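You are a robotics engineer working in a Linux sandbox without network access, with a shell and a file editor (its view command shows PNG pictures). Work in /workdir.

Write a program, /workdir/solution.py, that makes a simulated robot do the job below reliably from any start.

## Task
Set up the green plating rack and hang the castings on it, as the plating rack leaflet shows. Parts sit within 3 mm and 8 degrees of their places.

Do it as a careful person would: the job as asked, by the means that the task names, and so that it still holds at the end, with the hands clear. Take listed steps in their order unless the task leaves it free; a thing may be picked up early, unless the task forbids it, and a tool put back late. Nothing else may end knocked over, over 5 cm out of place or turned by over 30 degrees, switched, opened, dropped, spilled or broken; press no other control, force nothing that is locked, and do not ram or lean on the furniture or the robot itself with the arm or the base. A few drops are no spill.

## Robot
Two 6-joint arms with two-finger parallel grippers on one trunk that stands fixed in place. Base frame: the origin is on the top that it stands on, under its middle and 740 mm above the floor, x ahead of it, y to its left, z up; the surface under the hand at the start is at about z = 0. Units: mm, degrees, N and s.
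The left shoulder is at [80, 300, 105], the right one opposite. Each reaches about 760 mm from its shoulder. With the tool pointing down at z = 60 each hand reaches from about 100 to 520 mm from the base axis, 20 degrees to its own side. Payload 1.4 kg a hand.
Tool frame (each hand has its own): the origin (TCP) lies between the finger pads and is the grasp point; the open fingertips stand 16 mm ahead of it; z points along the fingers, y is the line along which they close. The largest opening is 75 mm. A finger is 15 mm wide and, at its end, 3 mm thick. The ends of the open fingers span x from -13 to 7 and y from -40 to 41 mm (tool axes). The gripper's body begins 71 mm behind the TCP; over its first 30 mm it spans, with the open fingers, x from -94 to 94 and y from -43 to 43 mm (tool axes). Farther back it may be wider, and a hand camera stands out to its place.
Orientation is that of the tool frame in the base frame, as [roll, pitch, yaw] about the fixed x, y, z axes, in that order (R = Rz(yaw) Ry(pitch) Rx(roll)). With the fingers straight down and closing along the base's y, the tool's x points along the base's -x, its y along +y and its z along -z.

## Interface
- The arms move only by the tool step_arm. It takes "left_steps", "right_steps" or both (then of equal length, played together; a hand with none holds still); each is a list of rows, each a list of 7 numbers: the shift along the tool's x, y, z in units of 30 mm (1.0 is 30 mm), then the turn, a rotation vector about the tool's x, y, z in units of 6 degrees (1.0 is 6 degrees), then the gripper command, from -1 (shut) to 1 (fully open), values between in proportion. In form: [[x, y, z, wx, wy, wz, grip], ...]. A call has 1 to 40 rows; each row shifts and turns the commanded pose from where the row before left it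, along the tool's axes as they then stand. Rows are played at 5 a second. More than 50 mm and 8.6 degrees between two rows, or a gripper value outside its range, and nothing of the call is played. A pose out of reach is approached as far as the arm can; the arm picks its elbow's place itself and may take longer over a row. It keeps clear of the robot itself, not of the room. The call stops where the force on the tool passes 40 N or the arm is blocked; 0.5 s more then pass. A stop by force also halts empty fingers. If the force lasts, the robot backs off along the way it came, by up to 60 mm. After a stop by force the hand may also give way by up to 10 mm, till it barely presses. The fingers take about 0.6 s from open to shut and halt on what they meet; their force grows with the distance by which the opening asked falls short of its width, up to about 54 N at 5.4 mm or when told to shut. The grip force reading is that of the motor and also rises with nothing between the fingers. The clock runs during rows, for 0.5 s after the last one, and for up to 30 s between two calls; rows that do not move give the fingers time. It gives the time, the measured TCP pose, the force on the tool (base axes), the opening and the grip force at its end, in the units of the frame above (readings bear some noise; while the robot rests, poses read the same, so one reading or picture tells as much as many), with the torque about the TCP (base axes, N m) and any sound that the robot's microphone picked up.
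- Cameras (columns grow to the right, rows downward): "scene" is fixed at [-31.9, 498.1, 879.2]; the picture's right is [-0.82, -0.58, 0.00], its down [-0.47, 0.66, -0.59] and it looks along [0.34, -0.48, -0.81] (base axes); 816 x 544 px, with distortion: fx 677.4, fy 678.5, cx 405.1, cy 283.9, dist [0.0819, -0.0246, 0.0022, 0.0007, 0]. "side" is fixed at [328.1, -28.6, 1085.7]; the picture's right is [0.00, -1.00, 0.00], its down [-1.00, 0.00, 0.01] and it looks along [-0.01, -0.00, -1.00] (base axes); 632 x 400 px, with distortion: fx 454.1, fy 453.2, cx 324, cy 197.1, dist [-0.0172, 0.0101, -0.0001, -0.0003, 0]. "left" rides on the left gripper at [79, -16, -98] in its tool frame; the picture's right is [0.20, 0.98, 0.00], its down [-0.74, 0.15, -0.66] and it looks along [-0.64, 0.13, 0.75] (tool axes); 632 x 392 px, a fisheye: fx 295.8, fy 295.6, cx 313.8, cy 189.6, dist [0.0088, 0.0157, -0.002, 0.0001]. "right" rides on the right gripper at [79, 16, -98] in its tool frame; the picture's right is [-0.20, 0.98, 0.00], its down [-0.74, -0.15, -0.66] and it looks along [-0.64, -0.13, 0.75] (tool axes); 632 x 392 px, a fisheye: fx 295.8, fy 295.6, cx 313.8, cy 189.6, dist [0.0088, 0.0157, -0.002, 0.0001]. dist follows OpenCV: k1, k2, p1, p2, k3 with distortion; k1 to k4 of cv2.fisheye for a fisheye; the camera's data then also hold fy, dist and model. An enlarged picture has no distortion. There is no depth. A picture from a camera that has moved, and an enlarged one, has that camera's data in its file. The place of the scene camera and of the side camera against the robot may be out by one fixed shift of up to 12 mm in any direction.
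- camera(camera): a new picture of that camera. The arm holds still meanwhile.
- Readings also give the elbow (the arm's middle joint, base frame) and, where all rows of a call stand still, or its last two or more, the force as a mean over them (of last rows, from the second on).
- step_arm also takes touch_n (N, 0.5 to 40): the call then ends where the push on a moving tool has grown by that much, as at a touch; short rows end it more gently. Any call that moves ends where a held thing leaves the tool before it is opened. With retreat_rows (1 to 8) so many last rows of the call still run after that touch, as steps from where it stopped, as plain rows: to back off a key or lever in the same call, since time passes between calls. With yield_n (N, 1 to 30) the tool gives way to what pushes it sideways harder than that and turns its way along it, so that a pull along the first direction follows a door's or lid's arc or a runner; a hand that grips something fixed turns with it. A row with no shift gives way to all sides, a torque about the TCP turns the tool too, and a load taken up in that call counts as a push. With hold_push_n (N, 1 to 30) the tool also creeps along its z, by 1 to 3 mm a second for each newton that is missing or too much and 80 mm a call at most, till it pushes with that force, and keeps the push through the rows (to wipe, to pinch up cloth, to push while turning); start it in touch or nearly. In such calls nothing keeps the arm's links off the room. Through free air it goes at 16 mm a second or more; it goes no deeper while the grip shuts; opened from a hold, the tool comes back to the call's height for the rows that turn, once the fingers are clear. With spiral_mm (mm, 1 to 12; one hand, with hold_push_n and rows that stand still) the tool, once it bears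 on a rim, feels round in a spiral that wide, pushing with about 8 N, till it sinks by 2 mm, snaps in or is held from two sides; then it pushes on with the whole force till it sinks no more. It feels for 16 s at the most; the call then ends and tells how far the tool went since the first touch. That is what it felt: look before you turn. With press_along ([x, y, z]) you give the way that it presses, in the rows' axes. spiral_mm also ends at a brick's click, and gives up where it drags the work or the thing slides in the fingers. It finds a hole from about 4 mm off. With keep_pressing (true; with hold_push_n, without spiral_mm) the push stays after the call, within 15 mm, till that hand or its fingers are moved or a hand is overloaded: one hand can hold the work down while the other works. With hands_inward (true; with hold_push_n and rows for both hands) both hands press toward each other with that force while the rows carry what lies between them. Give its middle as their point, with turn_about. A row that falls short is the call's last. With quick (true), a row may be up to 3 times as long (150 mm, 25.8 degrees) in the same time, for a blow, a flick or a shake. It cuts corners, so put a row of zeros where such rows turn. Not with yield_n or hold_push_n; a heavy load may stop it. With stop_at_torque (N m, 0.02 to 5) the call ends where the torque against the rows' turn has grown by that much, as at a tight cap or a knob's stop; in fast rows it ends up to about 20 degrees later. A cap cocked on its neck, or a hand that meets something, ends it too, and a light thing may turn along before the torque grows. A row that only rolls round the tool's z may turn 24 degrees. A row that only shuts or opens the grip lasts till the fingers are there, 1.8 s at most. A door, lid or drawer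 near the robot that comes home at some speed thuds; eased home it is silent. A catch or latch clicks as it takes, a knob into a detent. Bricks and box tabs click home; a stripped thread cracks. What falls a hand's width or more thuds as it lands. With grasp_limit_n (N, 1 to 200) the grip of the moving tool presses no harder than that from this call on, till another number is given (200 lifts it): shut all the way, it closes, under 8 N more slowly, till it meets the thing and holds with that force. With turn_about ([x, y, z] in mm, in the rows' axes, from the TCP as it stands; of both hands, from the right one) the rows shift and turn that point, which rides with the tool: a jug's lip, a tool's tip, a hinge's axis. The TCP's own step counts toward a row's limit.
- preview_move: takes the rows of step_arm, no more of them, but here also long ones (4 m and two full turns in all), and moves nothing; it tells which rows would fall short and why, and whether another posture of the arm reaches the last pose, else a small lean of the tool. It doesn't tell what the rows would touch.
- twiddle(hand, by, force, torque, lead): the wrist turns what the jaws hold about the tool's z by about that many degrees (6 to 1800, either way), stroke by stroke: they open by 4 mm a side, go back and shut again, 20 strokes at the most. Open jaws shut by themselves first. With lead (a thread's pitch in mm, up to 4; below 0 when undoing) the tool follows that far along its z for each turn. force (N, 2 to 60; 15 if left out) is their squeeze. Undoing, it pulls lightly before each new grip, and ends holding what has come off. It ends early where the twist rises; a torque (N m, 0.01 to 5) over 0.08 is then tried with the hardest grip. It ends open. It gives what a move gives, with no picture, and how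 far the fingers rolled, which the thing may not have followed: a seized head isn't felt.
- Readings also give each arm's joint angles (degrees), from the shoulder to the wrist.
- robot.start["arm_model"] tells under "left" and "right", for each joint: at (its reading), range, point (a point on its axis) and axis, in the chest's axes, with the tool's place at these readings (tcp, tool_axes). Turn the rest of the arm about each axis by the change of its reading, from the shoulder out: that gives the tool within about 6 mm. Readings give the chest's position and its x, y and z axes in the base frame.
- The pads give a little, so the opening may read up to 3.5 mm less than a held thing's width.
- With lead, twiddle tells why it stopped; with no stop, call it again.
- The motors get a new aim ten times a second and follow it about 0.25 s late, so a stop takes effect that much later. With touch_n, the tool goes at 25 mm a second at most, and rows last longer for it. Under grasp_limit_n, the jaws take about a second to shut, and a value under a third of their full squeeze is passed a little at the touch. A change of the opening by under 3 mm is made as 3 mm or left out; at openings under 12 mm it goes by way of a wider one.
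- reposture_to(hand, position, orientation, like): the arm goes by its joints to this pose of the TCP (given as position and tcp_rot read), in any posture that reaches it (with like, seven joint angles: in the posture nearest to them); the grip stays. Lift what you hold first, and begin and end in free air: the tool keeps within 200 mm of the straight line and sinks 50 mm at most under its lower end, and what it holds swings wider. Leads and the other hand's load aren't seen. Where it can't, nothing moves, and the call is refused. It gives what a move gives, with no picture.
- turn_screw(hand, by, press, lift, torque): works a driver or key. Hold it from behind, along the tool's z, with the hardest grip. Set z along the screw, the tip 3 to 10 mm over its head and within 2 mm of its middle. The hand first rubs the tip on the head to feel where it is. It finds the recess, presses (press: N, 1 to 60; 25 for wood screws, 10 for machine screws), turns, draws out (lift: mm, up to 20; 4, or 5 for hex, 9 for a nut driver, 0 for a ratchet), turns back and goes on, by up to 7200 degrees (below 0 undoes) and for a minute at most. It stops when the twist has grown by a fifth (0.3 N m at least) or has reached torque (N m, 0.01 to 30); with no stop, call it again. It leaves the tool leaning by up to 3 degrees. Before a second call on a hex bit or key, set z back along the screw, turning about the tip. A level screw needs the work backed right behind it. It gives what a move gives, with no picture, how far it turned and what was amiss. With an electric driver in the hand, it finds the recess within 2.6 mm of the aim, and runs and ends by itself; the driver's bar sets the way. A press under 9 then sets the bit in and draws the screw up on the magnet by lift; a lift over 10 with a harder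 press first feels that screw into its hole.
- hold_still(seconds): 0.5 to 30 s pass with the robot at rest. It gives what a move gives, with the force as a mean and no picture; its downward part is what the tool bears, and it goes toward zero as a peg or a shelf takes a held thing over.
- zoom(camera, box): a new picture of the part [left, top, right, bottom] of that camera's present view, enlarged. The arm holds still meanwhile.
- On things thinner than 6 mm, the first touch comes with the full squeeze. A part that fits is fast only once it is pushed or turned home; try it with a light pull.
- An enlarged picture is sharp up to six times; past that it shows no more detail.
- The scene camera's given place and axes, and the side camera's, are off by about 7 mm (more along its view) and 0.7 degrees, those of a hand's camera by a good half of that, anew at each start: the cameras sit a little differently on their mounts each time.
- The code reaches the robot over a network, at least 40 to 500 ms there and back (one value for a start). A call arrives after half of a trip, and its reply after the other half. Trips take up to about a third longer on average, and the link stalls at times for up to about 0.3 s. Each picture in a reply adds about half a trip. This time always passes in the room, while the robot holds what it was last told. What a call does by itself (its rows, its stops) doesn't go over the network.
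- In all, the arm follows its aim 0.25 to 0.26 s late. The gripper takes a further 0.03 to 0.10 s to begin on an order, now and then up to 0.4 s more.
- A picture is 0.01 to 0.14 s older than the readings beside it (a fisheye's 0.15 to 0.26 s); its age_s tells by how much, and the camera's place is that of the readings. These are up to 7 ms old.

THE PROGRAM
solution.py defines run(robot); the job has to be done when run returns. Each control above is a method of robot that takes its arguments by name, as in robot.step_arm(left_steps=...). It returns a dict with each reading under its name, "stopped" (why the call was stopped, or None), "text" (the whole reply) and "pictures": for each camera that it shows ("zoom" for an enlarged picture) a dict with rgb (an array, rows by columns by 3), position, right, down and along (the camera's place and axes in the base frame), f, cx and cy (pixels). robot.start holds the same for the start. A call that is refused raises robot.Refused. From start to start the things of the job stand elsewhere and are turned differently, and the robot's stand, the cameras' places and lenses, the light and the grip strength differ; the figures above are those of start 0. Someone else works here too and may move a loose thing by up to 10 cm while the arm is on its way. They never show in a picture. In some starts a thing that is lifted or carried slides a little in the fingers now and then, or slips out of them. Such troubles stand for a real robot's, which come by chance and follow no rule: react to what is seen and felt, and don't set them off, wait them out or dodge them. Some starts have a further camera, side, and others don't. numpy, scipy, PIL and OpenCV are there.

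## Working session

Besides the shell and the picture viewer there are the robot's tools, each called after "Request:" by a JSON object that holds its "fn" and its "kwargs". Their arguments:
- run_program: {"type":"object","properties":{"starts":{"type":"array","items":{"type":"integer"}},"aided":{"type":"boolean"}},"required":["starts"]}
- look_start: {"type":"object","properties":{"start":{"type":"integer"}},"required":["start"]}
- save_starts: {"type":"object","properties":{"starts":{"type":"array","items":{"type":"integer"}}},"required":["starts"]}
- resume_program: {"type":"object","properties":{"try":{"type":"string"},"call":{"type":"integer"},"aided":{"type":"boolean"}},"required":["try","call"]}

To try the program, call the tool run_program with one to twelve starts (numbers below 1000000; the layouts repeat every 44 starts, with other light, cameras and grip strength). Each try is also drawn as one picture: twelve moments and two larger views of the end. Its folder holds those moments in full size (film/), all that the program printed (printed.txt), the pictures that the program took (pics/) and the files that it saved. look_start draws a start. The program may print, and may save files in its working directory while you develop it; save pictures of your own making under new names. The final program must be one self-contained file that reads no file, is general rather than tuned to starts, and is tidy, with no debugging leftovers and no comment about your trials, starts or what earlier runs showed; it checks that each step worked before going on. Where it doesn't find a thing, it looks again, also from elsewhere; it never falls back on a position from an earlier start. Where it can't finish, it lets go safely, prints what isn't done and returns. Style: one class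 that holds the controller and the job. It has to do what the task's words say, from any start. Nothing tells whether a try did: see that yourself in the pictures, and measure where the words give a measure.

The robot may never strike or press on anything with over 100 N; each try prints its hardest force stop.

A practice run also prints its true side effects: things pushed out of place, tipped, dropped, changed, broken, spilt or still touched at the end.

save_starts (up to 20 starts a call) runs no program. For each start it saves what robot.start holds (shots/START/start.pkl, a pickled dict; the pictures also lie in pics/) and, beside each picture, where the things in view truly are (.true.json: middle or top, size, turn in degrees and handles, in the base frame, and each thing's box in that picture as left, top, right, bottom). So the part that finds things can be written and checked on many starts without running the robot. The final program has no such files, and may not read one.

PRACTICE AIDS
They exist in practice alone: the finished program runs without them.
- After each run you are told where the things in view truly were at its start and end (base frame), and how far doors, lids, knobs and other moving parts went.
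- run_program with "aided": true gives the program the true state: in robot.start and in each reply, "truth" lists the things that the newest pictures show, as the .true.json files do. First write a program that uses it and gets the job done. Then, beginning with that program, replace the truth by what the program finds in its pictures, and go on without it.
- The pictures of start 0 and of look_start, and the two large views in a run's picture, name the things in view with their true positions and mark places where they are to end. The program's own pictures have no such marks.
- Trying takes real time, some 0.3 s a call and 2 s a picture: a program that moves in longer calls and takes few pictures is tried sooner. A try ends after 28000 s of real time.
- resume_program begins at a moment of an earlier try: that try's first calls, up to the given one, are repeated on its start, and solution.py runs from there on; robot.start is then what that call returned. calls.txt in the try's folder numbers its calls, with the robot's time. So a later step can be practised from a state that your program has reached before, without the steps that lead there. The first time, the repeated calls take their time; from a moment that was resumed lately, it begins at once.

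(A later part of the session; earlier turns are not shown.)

View /workdir/runs/017_start0/film.png

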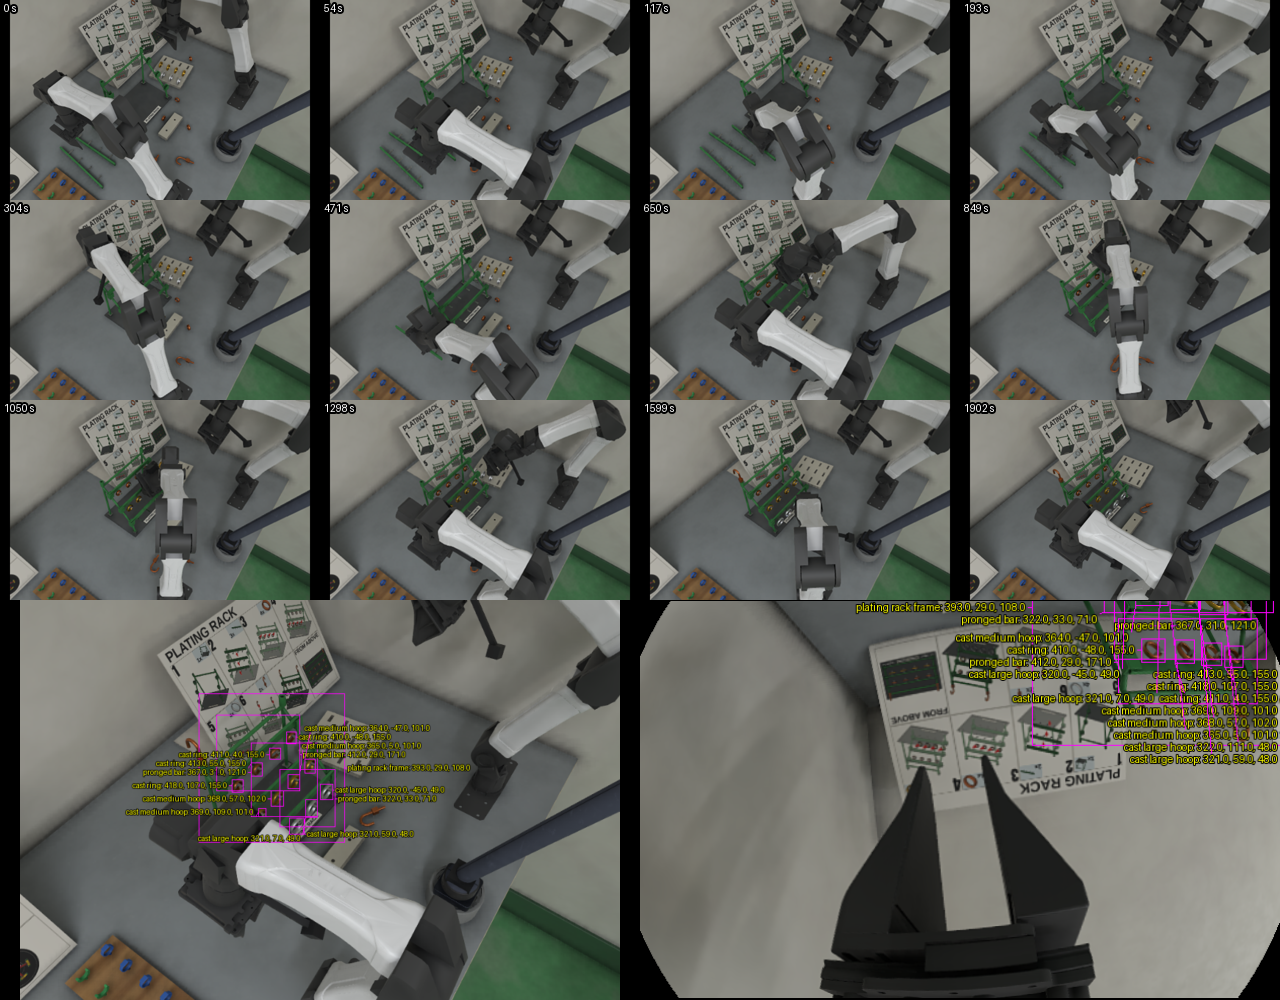

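```bash
cd /workdir && ./lg.sh 17 | awk -F'[][]' '$2>=62 && $2<=103 || $2>=146 && $2<=187' | grep -v "\] rack\|travel" | cut -c1-140
```

```text
[65] settle 6 [.1 -1.1 -2.7 .5 .3 -.2] -> [.3 -1.4 -2.4 .4 .3 -.1] F [-3.3, 2.1, 3.9]
[66] grip 0 5.5
[68] fit#43 held bar .92 n53 [.97 2.62 1.51 .74 .12 .33]
[68] seat_part left bar
[70] fit#44 rack green .95 n244 [-1.46 -1.55 -.01 -.45 .11 -.09]
[71] fit#45 held bar 1.00 n48 [-.03 .8 -.48 .85 .21 .21]
[73] fit#46 rack green .96 n239 [-1.43 .22 -1.57 -.01 .32 .07]
[74] fit#47 held bar .98 n42 [.01 .03 -.05 .05 0 .01]
[76] settle 2 [.1 1.5 -3.5 .9 .1 .] -> [0 1.4 -1.2 .2 .2 -.] F [-.3, -.4, -2.5]
[80] settle 3 [-1.1 1.9 1.6 .4 .5 .2] -> [-1.1 1.8 1 .4 .5 .2] F [-1.9, 1.2, 2.5]
[83] fit#48 rack green .97 n230 [-1.08 -.63 -.63 -.23 .3 -.09]
[84] fit#49 held bar 1.00 n30 [-.06 .02 -2.25 2.58 0 -.09]
[84] held_miss [0 2.2 7.3 2.4 -1.4 .] F [-2.3, .9, 6.1]
[87] fit#50 rack green .96 n255 [-.27 -.47 -.22 -.07 .15 .]
[88] fit#51 held bar 1.00 n46 [.11 .15 -.9 .72 -.1 .06]
[90] fit#52 rack green .96 n249 [.09 -.2 .16 -.09 .06 .07]
[91] fit#53 held bar 1.00 n41 [.01 -.03 .18 -.09 0 -.01]
[94] settle 3 [-1.3 1.8 -2.4 .6 .2 -.] -> [-.6 .4 -.8 .2 -.1 -.1] F [1.0, -.3, -1.6]
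[95] settle 0 [0 .3 .8 .1 -.3 .] -> [0 .3 .8 .1 -.3 .] F [-.8, -.7, .8]
[98] fit#54 rack green .97 n230 [-.49 -.27 .83 -.06 -.03 -.16]
[99] fit#55 held bar 1.00 n24 [-.01 -.01 -.09 .05 -.02 -.03]
[99] held_miss [1.1 -1.1 2.6 -1 -.1 .] F [-1.2, .3, .2]
[100] grip 20.0 20.4
[101] inspect left bar
[102] fit#56 rack green .97 n332 [-.68 .43 -1.34 .09 .18 .04]
[103] fit#57 part bar .98 n101 [328.6 35.8 73.1 -1.4]
[103] MISS bar [-.1 -1.2 2.1] [2.4 1.3]
[103] plan bar
[103] -> left [411 296 9.] grasp [0 62 12 120 120 -15.] via False 5.3
[103] pick left bar 
[148] settle 6 [-1.9 -.9 -.6 0 -.2 .] -> [-1.5 -.2 -.4 -.4 -.1 .] F [-2.4, 2.4, 3.4]
[149] grip 0 5.5
[151] fit#71 held bar .96 n77 [.98 .16 .61 -.27 -.12 .52]
[151] seat_part left bar
[153] fit#72 rack green .95 n288 [1.02 .19 -.45 -.01 -.1 .16]
[154] fit#73 held bar 1.00 n70 [.17 .19 -.64 .34 .03 .17]
[156] fit#74 rack green .91 n298 [.18 -.21 -.14 -.06 0 .08]
[157] fit#75 held bar .99 n68 [0 .01 -.08 .06 .03 .01]
[163] settle 6 [.4 1.3 -2.6 .9 -.1 .2] -> [.9 1.9 -1.5 .2 .2 .3] F [1.8, -.1, -.1]
[167] settle 3 [-.8 2.3 3.8 .1 -.1 .3] -> [-1 2 3.1 .1 -.2 .3] F [3.5, -.4, 5.6]
[170] fit#76 rack green .92 n289 [-.32 -.33 -1.83 -.06 .19 .]
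[171] fit#77 held bar 1.00 n57 [.07 .07 -.68 2.42 0 .3]
[171] held_miss [-.3 -.4 11 1.4 -1.2 .4] F [1.3, .6, 6.7]
[174] fit#78 rack green .91 n301 [1.08 -.7 .51 -.08 -.13 .04]
[175] fit#79 held bar .80 n90 [-.05 .12 -.23 .15 0 -.21]
[177] fit#80 rack green .94 n303 [.29 -.19 .22 -.1 -.06 .16]
[178] fit#81 held bar .80 n87 [-.13 -.25 .2 -.16 .03 -.13]
[179] settle 1 [-.4 .8 -2.7 .8 .2 .] -> [-.6 0 -.9 .5 -.1 .1] F [5.2, -2.1, 2.1]
[183] settle 3 [-2.7 .6 3.8 .3 -.3 .1] -> [-1.8 1.1 4 0 -.1 .2] F [-5.9, .3, -.6]
[186] fit#82 rack green .95 n312 [.12 .52 -1.13 -.05 .13 .13]
[187] fit#83 held bar .95 n61 [.03 .21 -.15 .57 0 .15]
[187] held_miss [-2.6 -2 16 -1 -1.4 -.] F [-1.5, -.3, 6.3]
```

```bash
cd /workdir && ./lg.sh 17 | awk -F'[][]' '$2>=291 && $2<=313' | grep -v "\] rack\|travel" | cut -c1-140; python3 v.py r17 s320 41 42 43 45 73 $(./lg.sh 17 | awk -F'[][]' '$2>=292 && $2<=313' | grep -o "fit#[0-9]* \(part\|held\)" | grep -o "[0-9]*" | sed -n '1p;2p;3p;5p;6p')
```

```text
[291] fit#111 part bar .98 n85 [419.5 33.4 169.9 -1.3]
[291] MISS bar [.8 -1.3 -1.2] [1.9 1.1]
[291] plan ring
[291] -> right [160 5 11.] grasp [-7 0 8 0 135 .] via False 4.7
[291] pick right ring 
[294] fit#112 part ring .92 n136 [155.6 4.6 14.4 56.4]
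[296] fit#113 part ring .90 n156 [155 4.3 13.7 56.8]
[297] settle 0 [-.6 -.3 0 .2 0 .3] -> [-.6 -.3 0 .2 0 .3] F [.3, -.1, 2.9]
[298] grip 0 22.3
[300] fit#114 held ring .93 n112 [-.66 .3 .5 .15 -.56 .75]
[300] seat_part right ring
[302] fit#115 rack green .96 n493 [.17 -1.63 .89 -.13 -.11 -.22]
[303] fit#116 held ring .90 n115 [-.25 0 .06 .42 .56 .19]
[304] settle 0 [-2.4 -.2 -1.8 -.2 .3 .] -> [-2.4 -.2 -1.8 -.2 .3 .] F [-3.7, -5.3, -2.7]
[306] fit#117 rack green .88 n403 [.01 -1.21 .49 -.08 -.03 -.22]
[307] fit#118 held ring .88 n118 [-.1 .01 .04 -.09 .37 .72]
[308] settle 1 [-.8 1.6 .7 .1 .1 .8] -> [-.7 .4 1.4 .2 0 .1] F [.1, -.2, 1.5]
[309] settle 0 [-.1 .5 .3 .1 0 .] -> [-.1 .5 .3 .1 0 .] F [1.9, 1.5, 2.3]
[309] held_miss [-.1 .8 1.1 .1 0 .] F [1.9, 1.5, 2.3]
[310] grip 37.0 37.2
[311] inspect right ring
[312] fit#119 rack green .95 n487 [.31 -1.43 1.21 -.08 -.08 -.08]
[313] fit#120 part ring .95 n105 [407.6 113.2 156.7 .7]
[313] MISS ring [1.1 1.2 1.6] [2.3 2.3]
[313] plan ring
[313] -> right [272 -84 12.] grasp [-7 0 8 0 135 .] via False 4.3
[313] pick right ring 
```

View /workdir/m.png

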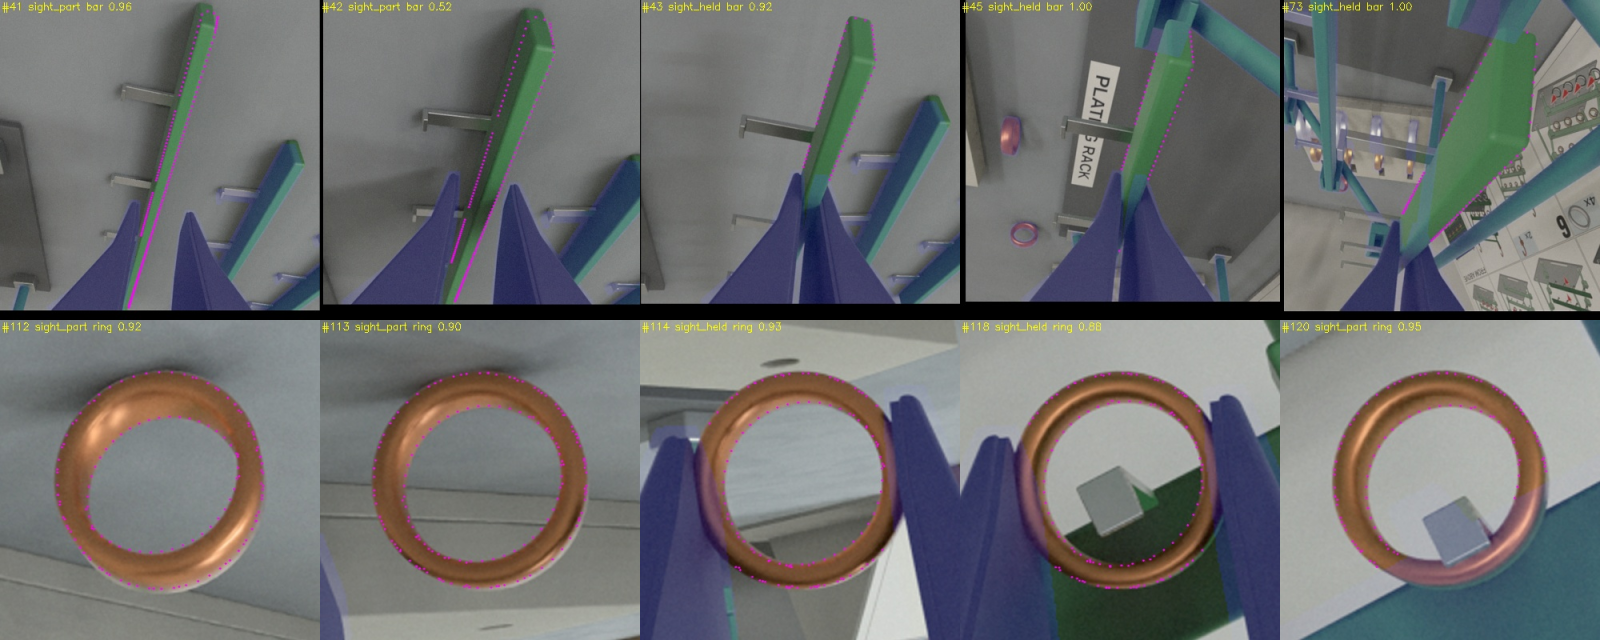

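```bash
cd /workdir && ./lg.sh 17 | awk -F'[][]' '$2>=803 && $2<=860' | grep -v "\] rack\|travel" | cut -c1-130 | sed 's/ F \[.*//'; cat > a3.py <<'E'
from v import *
D=load(17);ims=[]
def ov(n,pt,rad,extra=()):
    f=D['fits'][n];v=getview(D,f['v']);v.pose=f['cam'];S=Bag(hulls=(CORNERS*rad+pt)[None],edges=SHAPES['bar'].edges[:0])
    return over(v,[(S,f['pose']),(SHAPES[f['kind']],f['pose'])]+[(SHAPES[e],f['pose']) for e in extra],400,txt=str(n))
ims=[ov(43,[-8,98,0],13,['prongs']),ov(71,[-8,98,0],13,['prongs'])]
F=D['fits'];k=[i for i,f in enumerate(F) if f['kind']=='hook' and f['who']!='identify']
for i in k[1:2]+k[4:7]+[i for i,f in enumerate(F) if f['who']=='sight_rack' and 850<D['obs'][f['v']]['call']<860][:2]: ims.append(cv2.imdecode(F[i]['im'],1))
show(ims,4)
E
python3 a3.py
```

```text
[805] fit#301 part hook .84 n121 [182.9 194.8 6.4 -176.3]
[807] fit#302 part hook .84 n118 [183.1 194.5 6.6 -176.5]
[808] settle 0 [.2 .1 0 .1 0 .2] -> [.2 .1 0 .1 0 .2]
[809] grip 0 10.8
[811] fit#303 held hook .92 n73 [-.12 .39 -.21 .98 .25 .02]
[811] seat_part left hook
[814] fit#304 rack green .86 n289 [.79 1.86 -2.33 .32 .02 -.05]
[815] fit#305 held hook .92 n73 [-.01 0 .11 .33 .28 .05]
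[817] fit#306 rack green .90 n283 [-.12 .48 -1.09 .16 -.04 -.08]
[818] fit#307 held hook .92 n73 [-.03 -.04 .02 .24 .07 .02]
[824] settle 6 [.1 2.7 -3.7 .8 .4 .3] -> [1.5 -.2 -1.2 0 0 .8]
[825] settle 0 [-.6 0 2.8 -.1 -.2 .1] -> [-.6 0 2.8 -.1 -.2 .1]
[827] fit#308 rack green .92 n307 [.22 .33 -1.56 .21 .02 -.06]
[828] fit#309 held hook .52 n73 [-.06 -.11 -.02 -.56 .2 .05]
[828] fit#310 held hook .45 n67 [-.02 1.7 -.05 -6.72 .27 -.15]
[828] fit#311 held hook .45 n73 [0 -1.24 -.16 9.16 .29 .15]
[828] fit#312 held hook .28 n60 [.44 3.6 -.66 -8.82 .11 .16]
[828] fit#313 held hook .19 n72 [-.47 -2.76 -2.01 4.83 -.28 -.03]
[828] held_miss [.1 .4 1.5 -.1 -.6 -.2]
[829] grip 25.8 25.7
[830] inspect left hook
[831] fit#314 rack green .90 n302 [-.97 1.04 -2.37 .3 .07 -.2]
[832] fit#315 part hook .79 n97 [455.6 141 223.2 10.3]
[832] MISS hook [2.3 -2.1 1.3] [3.4 11.7]
[832] turn_hook hook
[832] pick left hook 
[834] fit#316 part hook .88 n89 [455.6 143.9 222.7 8.4]
[836] fit#317 part hook .84 n90 [456.3 143.7 224.3 8.4]
[838] settle 1 [-1 .6 -1.2 0 -.1 .] -> [-.6 -.3 .3 1.1 .5 -.5]
[839] grip 0 10.8
[844] settle 3 [1.8 -.2 2.8 -.3 -.1 .3] -> [1.4 0 2.1 -.8 -.6 .1]
[845] grip 25.8 25.9
[846] inspect left hook
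[847] fit#318 rack green .86 n269 [.54 .88 -1.44 .25 .11 .12]
[848] fit#319 part hook .85 n85 [455.9 142.9 222.3 -1.1]
[848] MISS hook [2.3 -.2 .4] [2.3 1.]
[848] plan hook
[848] -> left [89 124 7.] grasp [0 12 5 77 77 -64.] via False 5.6
[848] pick left hook 
[850] fit#320 part hook .89 n126 [87.4 124.2 7.3 97.5]
[852] fit#321 part hook .87 n115 [87.7 123.9 7 97.4]
[853] settle 0 [-.9 -.8 -.8 .4 .1 .] -> [-.9 -.8 -.8 .4 .1 .]
[854] grip 0 10.8
[856] fit#322 held hook .95 n73 [.01 1.59 -.25 .41 .77 .1]
[856] seat_part left hook
[859] fit#323 rack green .93 n45 [-1.29 -.14 -1.21 -.02 .18 -.01]
[859] fit#324 rack green .93 n45 [-2.62 -1.51 -.96 .06 .15 .98]
[859] fit#325 rack green .26 n180 [589.7 -154.9 3.8 -143.]
[859] fit#326 rack green .21 n203 [-12.64 -.23 2.11 .3 .08 4.49]
[859] !! seat_part the left hand does not see the rack where it was
[859] recover
[859] set_down left
```

View /workdir/m.png

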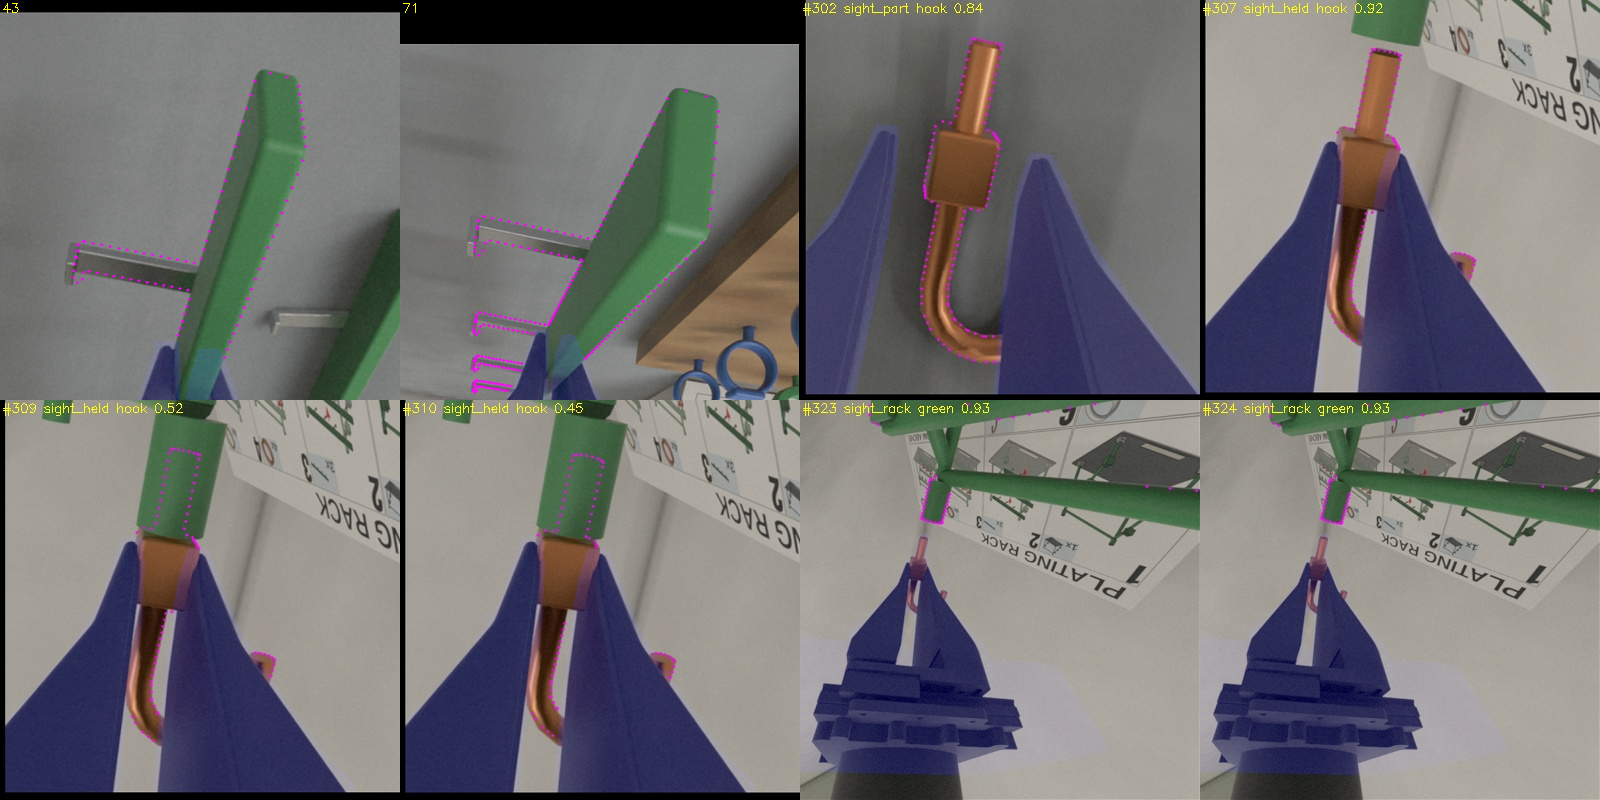

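```bash
cd /workdir && grep "text" runs/017*/log.txt | cut -c1-330 | head -2; cat > e1.py <<'E'
from ed import *
span("    local = apply(inv(view.pose) @ pose, hulls)","def grown",'''    for hull in apply(inv(view.pose) @ pose, hulls):
        ahead, behind = hull[hull[:, 2] >= 15], hull[hull[:, 2] < 15, None]
        if len(ahead):
            cuts = ahead + (behind - ahead) * (ahead[:, 2:] - 15) / (ahead - behind)[..., 2:]
            corners = (8 * pixels(view, np.vstack([ahead, *cuts]))).round().astype(np.int32)
            cv2.fillConvexPoly(mask, cv2.convexHull(corners), 1, cv2.LINE_8, 3)
    return mask


''')
E
python3 e1.py; cat > a3.py <<'E'
from v import *
D=load(17);j=job(D);F=D['fits']
mv=[m for m in D['mv'] if m[0]=='drive'];last={}
for m in mv:
    if m[1] in last and abs(last[m[1]]-m[2]).max()>3 and m[1]=='left':
        j.arms[0].q=m[2];j.arms[1].q=last['right'];a=j.arms[0];b=j.body_balls(a,a.q,j.tool_pose(a),50);o=j.robot_balls([j.arms[1]])[len(MAST):]
        d=cdist(b[:,:3],o[:,:3])-b[:,3:]-o[:,3];i,k=np.unravel_index(d.argmin(),d.shape);print(m[2],last['right'],d.min(),b[i],o[k])
    last[m[1]]=m[6]
def cs(R,col):
    def build(P):
        ro,ri,xi,xo,do,xm=P
        section=[(way*x,r) for way in(-1,1) for x,r in((xi,R+ri),(xo,R+do),(xm,R+ro))]
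        an=np.linspace(0,2*np.pi,25)
        return union([convex([[x,r*np.cos(a),r*np.sin(a)] for x,r in section for a in pair],1.6) for pair in zip(an,an[1:])]+[Bag(edges=np.zeros((0,13)),hulls=[],boxes=[(np.eye(4),[1,1,1,1])])],col)
    return build
for kind in RADIUS:
    H=[inv(f['cam'])@f['pose'] for f in F if f['kind']==kind and f['who']=='sight_held' and D['obs'][f['v']]['name']=='right' and f['score']>.5]
    print(kind,np.round([f['score'] for f in F if f['kind']==kind and f['who']=='sight_held'],2)[:14]);print(np.array([(j.arms[1].mount@h)[:3,3] for h in H])[::3].round(1).tolist())
print({t['name']:t.get('size') for t in D['truth']}, D['truth'][0])
E
python3 a3.py
```

```text
[756 1414s/1370]   text step_arm ['left hand out of reach, approached as far as the arm can: row 28 (row 28: the arm would meet the other arm; short by 6.0 mm and 1.0 degrees)']
[758 1416s/1371]   text step_arm ['left hand out of reach, approached as far as the arm can: row 2 (row 2: the arm would meet the other arm; short by 4.0 mm and 1.0 degrees)']
[-74.65  44.93  51.92  81.01 -15.98  41.49] [  3.99 -25.03 110.08  79.83   0.21   0.2 ] 21.610444246304695 [ 181.31 -141.91  285.13   50.  ] [ 236.25 -253.88  306.89   55.  ]
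ring [0.93 0.9  0.88 0.73 0.79 0.77 0.81 0.78 0.74 0.7  0.74 0.61 0.8  0.88]
[[1.3, 0.3, 10.2], [1.2, 0.1, 10.8], [1.5, 0.2, 9.9]]
medium hoop [0.85 0.94 0.9  0.86 0.89 0.87 0.96 0.91 0.87 0.91 0.9  0.89 0.93 0.93]
[[2.6, -0.1, 10.9], [2.0, -0.1, 11.8], [2.5, -0.0, 11.3], [2.1, -0.1, 11.2]]
large hoop [0.62 0.63 0.81 0.75 0.63 0.79 0.8  0.6  0.77 0.73 0.76 0.72 0.65 0.68]
[[3.0, -0.1, 11.0], [-2.2, -0.0, 14.4], [1.6, 0.1, 10.8], [-0.7, 0.2, 11.7], [1.3, -0.1, 9.7]]
{'plating rack frame': [250.0, 170.0, 215.0], 'pronged bar': [231.0, 28.0, 18.0], 'cast ring': [23.0, 7.0, 23.0], 'cast medium hoop': [30.0, 7.0, 30.0], 'cast large hoop': [36.0, 7.0, 36.0]} {'name': 'plating rack frame', 'centre': [393.0, 29.0, 108.0], 'size': [250.0, 170.0, 215.0], 'yaw': -92.0, 'tilt': 0, 'foot_top_z': [0.0, 215.0]}
```

```bash
cd /workdir && cat > a3.py <<'E'
from v import *
D=load(17);F=D['fits']
k=[i for i,f in enumerate(F) if f['kind']=='large hoop' and f['who'][0]=='s'];print(k)
k2=[i for i,f in enumerate(F) if f['kind']=='medium hoop' and f['who'][0]=='s']
show([cv2.resize(cv2.imdecode(F[i]['im'],1),(320,320),interpolation=cv2.INTER_AREA) for i in k[:3]+k[4:9]+k[9:10]+k[13:15]+k[-2:]+k2[:1]+k2[4:5]],5)
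E
python3 a3.py
```

```text
[256, 257, 258, 259, 260, 261, 263, 265, 267, 268, 269, 270, 272, 274, 276, 277, 278, 279, 281, 283, 285, 286, 287, 288, 289, 290, 291, 292, 293, 294, 296, 298, 300]
```

View /workdir/m.png

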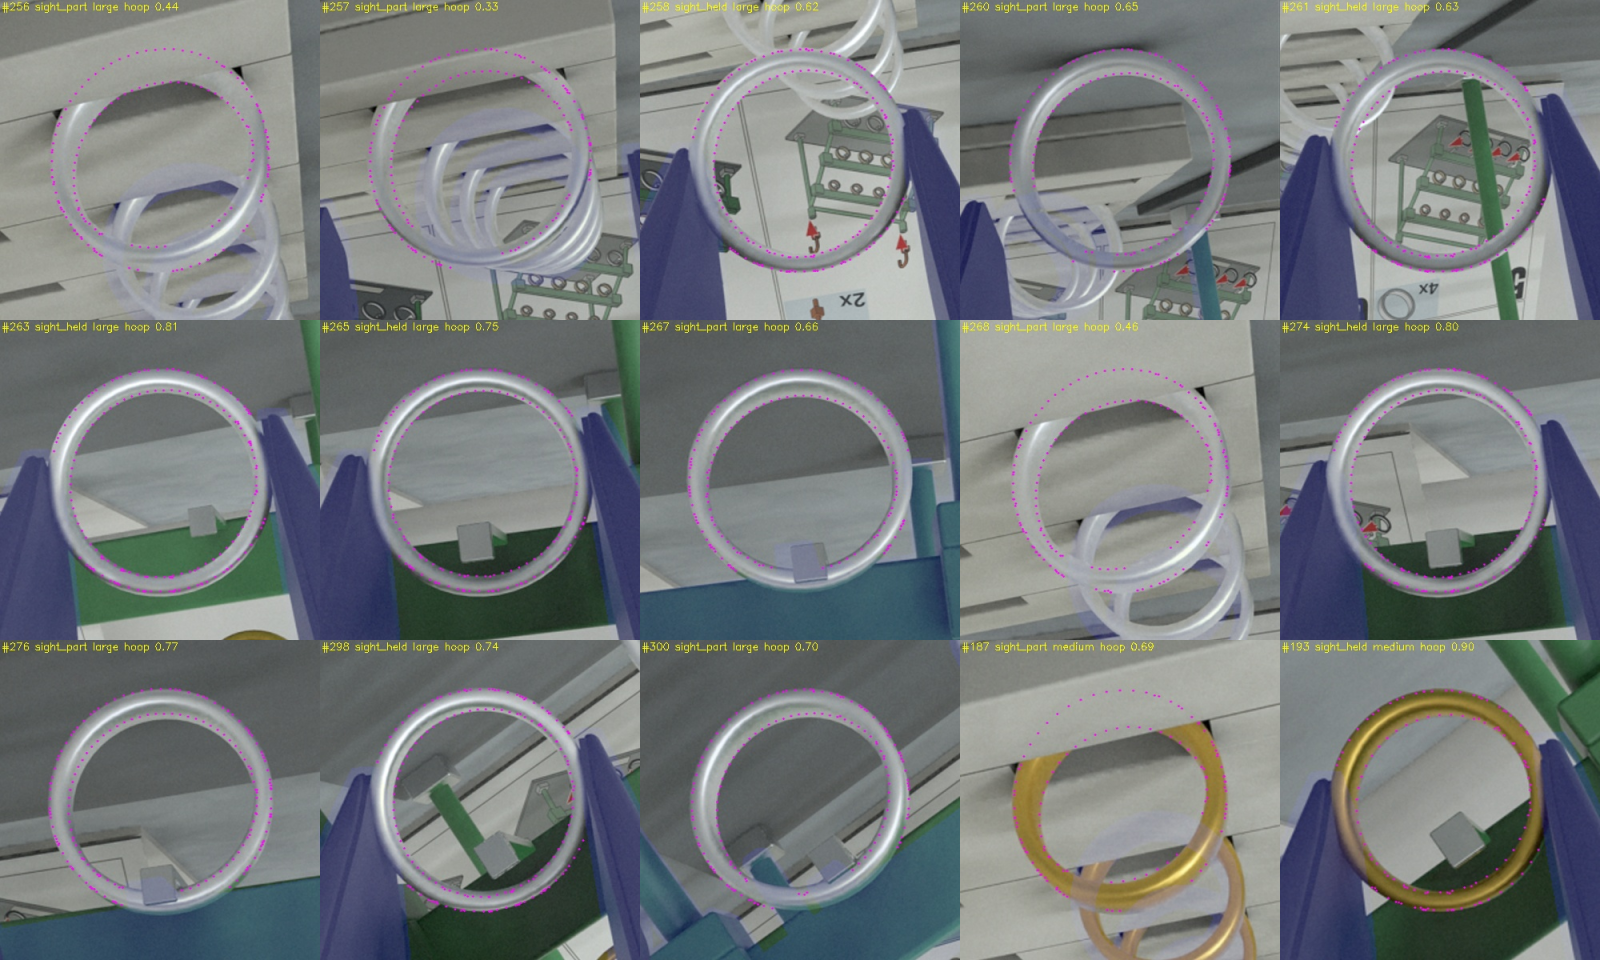

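```bash
cd /workdir && grep -h "grip 0" runs/017*/log.txt | awk '{printf "%s ",$NF}'; ls runs/017*/pics | sed -n '20,24p'; cat >> v.py <<'E'
def fullview(r,D,i,pxmm,T=None,cam=None):
    o=D['obs'][i];p=sorted(glob.glob(rundir(r)+'/pics/*zoom*.png'))[i];rgb=cv2.imread(p)[...,::-1];v=getview(D,i);k=rgb.shape[1]/v.rgb.shape[1];J=json.load(open(p[:-4]+'.json'))
    k=min(1,pxmm*norm(T[:3,3]-cam[:3,3])/J['f']);w=mkview(dict(J,rgb=np.ascontiguousarray(rgb)),cam,k);w.hidden=cv2.resize(v.hidden,w.rgb.shape[1::-1],interpolation=0);w.name=v.name;return w
E
cat > a3.py <<'E'
from v import *
import dv
D=load(17);F=D['fits']
def cs(R,col):
    def build(P):
        ro,ri,w,no,ni,mid=P
        t=np.radians([0,20,40,60,80]);rm=R-1.1+mid
        so=[(w*np.sin(a)**(2/no),rm+(R+ro-rm)*np.cos(a)**(2/no)) for a in t];si=[(w*np.sin(a)**(2/ni),rm+(R+ri-rm)*np.cos(a)**(2/ni)) for a in t]
        section=[(way*x,r) for way in(-1,1) for x,r in so+si if x>0 or way>0]
        an=np.linspace(0,2*np.pi,37);k=1.0025
        pcs=[convex([[x,k*r*np.cos(a),k*r*np.sin(a)] for x,r in section for a in pair],5) for pair in zip(an,an[1:])]
        e=np.vstack([p.edges for p in pcs]);e=e[(abs(e[:,3])<.01)&(abs((unit(e[:,1:3])*e[:,4:6]).sum(1))<.1)]
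        return Bag(edges=e,hulls=np.array([p.hulls[0] for p in pcs]),colour=col)
    return build
dv.EDGE_STRENGTH['silver']=.012
ims=[]
for kind in RADIUS:
    k=[f for f in F if f['kind']==kind and f['who'][0]=='s' and f['score']>.6][::2][:16];obs=[]
    for f in k:
        v=fullview(17,D,f['v'],10,f['pose'],f['cam']);obs.append(Bag(v=v,T=f['pose'],T0=f['pose'],cov=spread([3,3,3,1,3,3])))
    P=bundle(cs(RADIUS[kind],'silver'),[0,-2.2,3.5,3,4,0],[.01,.3,.05,1,1.5,.3],obs,4,3)
    ims+=[over(o.v,[(cs(RADIUS[kind],'silver')(P),o.T)],520) for o in obs[:1]]
show(ims,3)
E
time python3 a3.py
```

```text
5.5 5.5 5.5 5.5 5.5 22.3 22.3 22.3 22.3 22.6 22.6 22.3 22.6 28.8 28.8 28.8 28.8 28.8 28.8 28.8 34.8 35.3 34.8 34.8 34.6 35.0 34.8 10.8 10.8 10.8 10.8 11.0 10.8 11.0 016_zoom.png
018_zoom.json
018_zoom.png
021_zoom.json
021_zoom.png
0 0.407 [ 0.   -2.25  3.5   3.08  3.59  0.  ]
1 0.423 [ 0.   -2.3   3.5   3.06  3.24 -0.1 ]
2 0.418 [ 0.   -2.35  3.5   3.04  3.09 -0.06]
3 0.43 [ 0.   -2.38  3.5   3.12  2.95 -0.08]
0 0.247 [-0.   -2.18  3.51  2.91  4.95  0.05]
1 0.256 [-0.   -2.21  3.5   2.76  4.83  0.06]
2 0.267 [-0.   -2.24  3.5   2.54  4.63  0.09]
3 0.281 [-0.   -2.25  3.5   2.6   4.59  0.08]
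0 0.313 [-0.   -2.19  3.49  3.08  3.72 -0.05]
1 0.329 [-0.   -2.18  3.5   2.9   4.17 -0.07]
2 0.354 [-0.   -2.15  3.5   2.84  4.35 -0.04]
3 0.361 [-0.   -2.12  3.5   2.85  4.45 -0.1 ]
real	0m10.170s
user	0m10.157s
sys	0m0.224s
```

View /workdir/m.png

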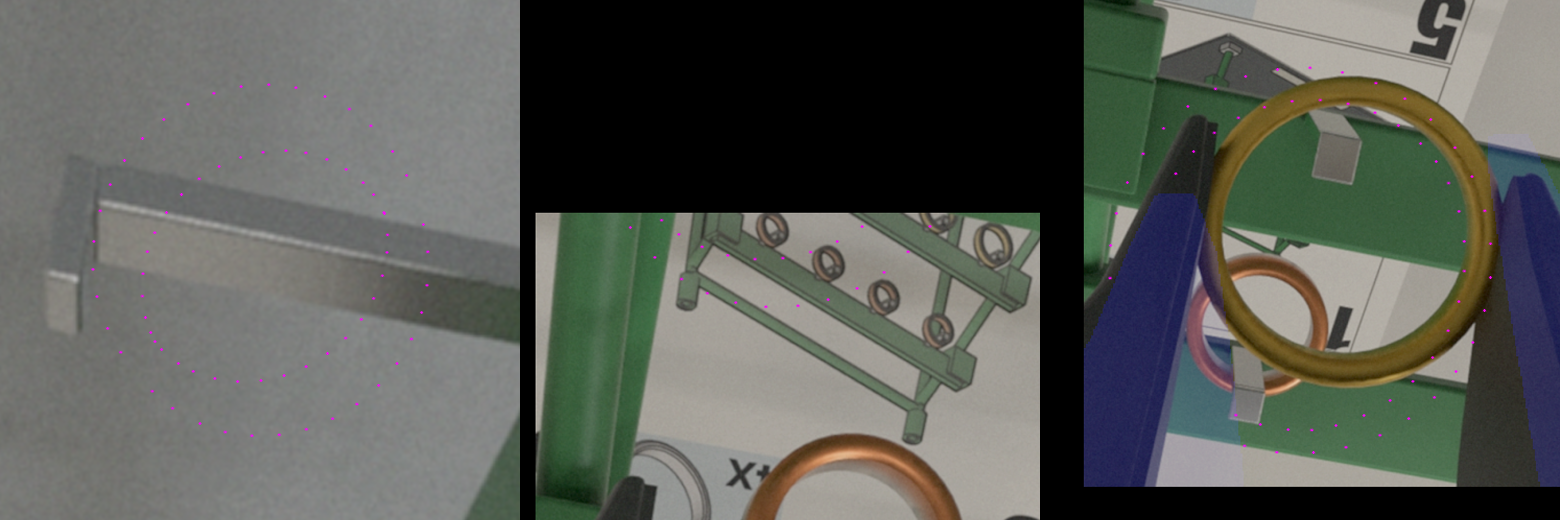

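```bash
cd /workdir && ls runs/017*/pics | wc -l; ls runs/017*/pics | tail -2; du -sh runs; df -h . | tail -1; sed -i "s|p=sorted(glob.glob(rundir(r)+'/pics/\*zoom\*.png'))\[i\]|p=sorted(glob.glob(rundir(r)+'/pics/*zoom*.png'),key=lambda s:int(s.split('/')[-1].split('_')[0]))[i]|" v.py; python3 - <<'E'
from v import *
D=load(17);print(len(D['obs']),len(glob.glob(rundir(17)+'/pics/*zoom*.png')),[o['call'] for o in D['obs']][:12],sorted(s[-12:-9] for s in glob.glob(rundir(17)+'/pics/*zoom*.png'))[:12])
E
```

```text
670
998_zoom.json
998_zoom.png
615M	runs
/dev/vda        252G  2.3G   79G   3% /
331 331 [2, 5, 8, 9, 11, 12, 14, 16, 18, 20, 23, 24] ['001', '002', '002', '004', '006', '010', '011', '013', '015', '015', '016', '018']
```

```bash
cd /workdir && sed -i "s/'ring': 11.5/'ring': 11.7/" src/p1.py && python3 a3.py
```

```text
0 0.71 [-0.   -2.24  3.49  2.91  4.46 -0.09]
1 0.718 [-0.   -2.3   3.49  2.78  4.59 -0.09]
2 0.751 [-0.   -2.36  3.49  2.8   4.14 -0.07]
3 0.773 [-0.   -2.4   3.49  2.86  3.94 -0.07]
0 0.634 [ 0.   -2.22  3.5   2.31  5.1   0.24]
1 0.647 [ 0.   -2.24  3.54  1.83  6.15  0.4 ]
2 0.671 [ 0.   -2.27  3.56  1.67  6.1   0.47]
3 0.667 [ 0.   -2.3   3.56  1.67  6.61  0.48]
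0 0.583 [-0.   -2.17  3.53  3.18  4.86  0.01]
1 0.579 [-0.   -2.16  3.54  3.42  5.5   0.06]
2 0.595 [-0.   -2.17  3.56  3.25  6.01  0.22]
3 0.617 [-0.   -2.17  3.56  3.51  6.17  0.27]
```

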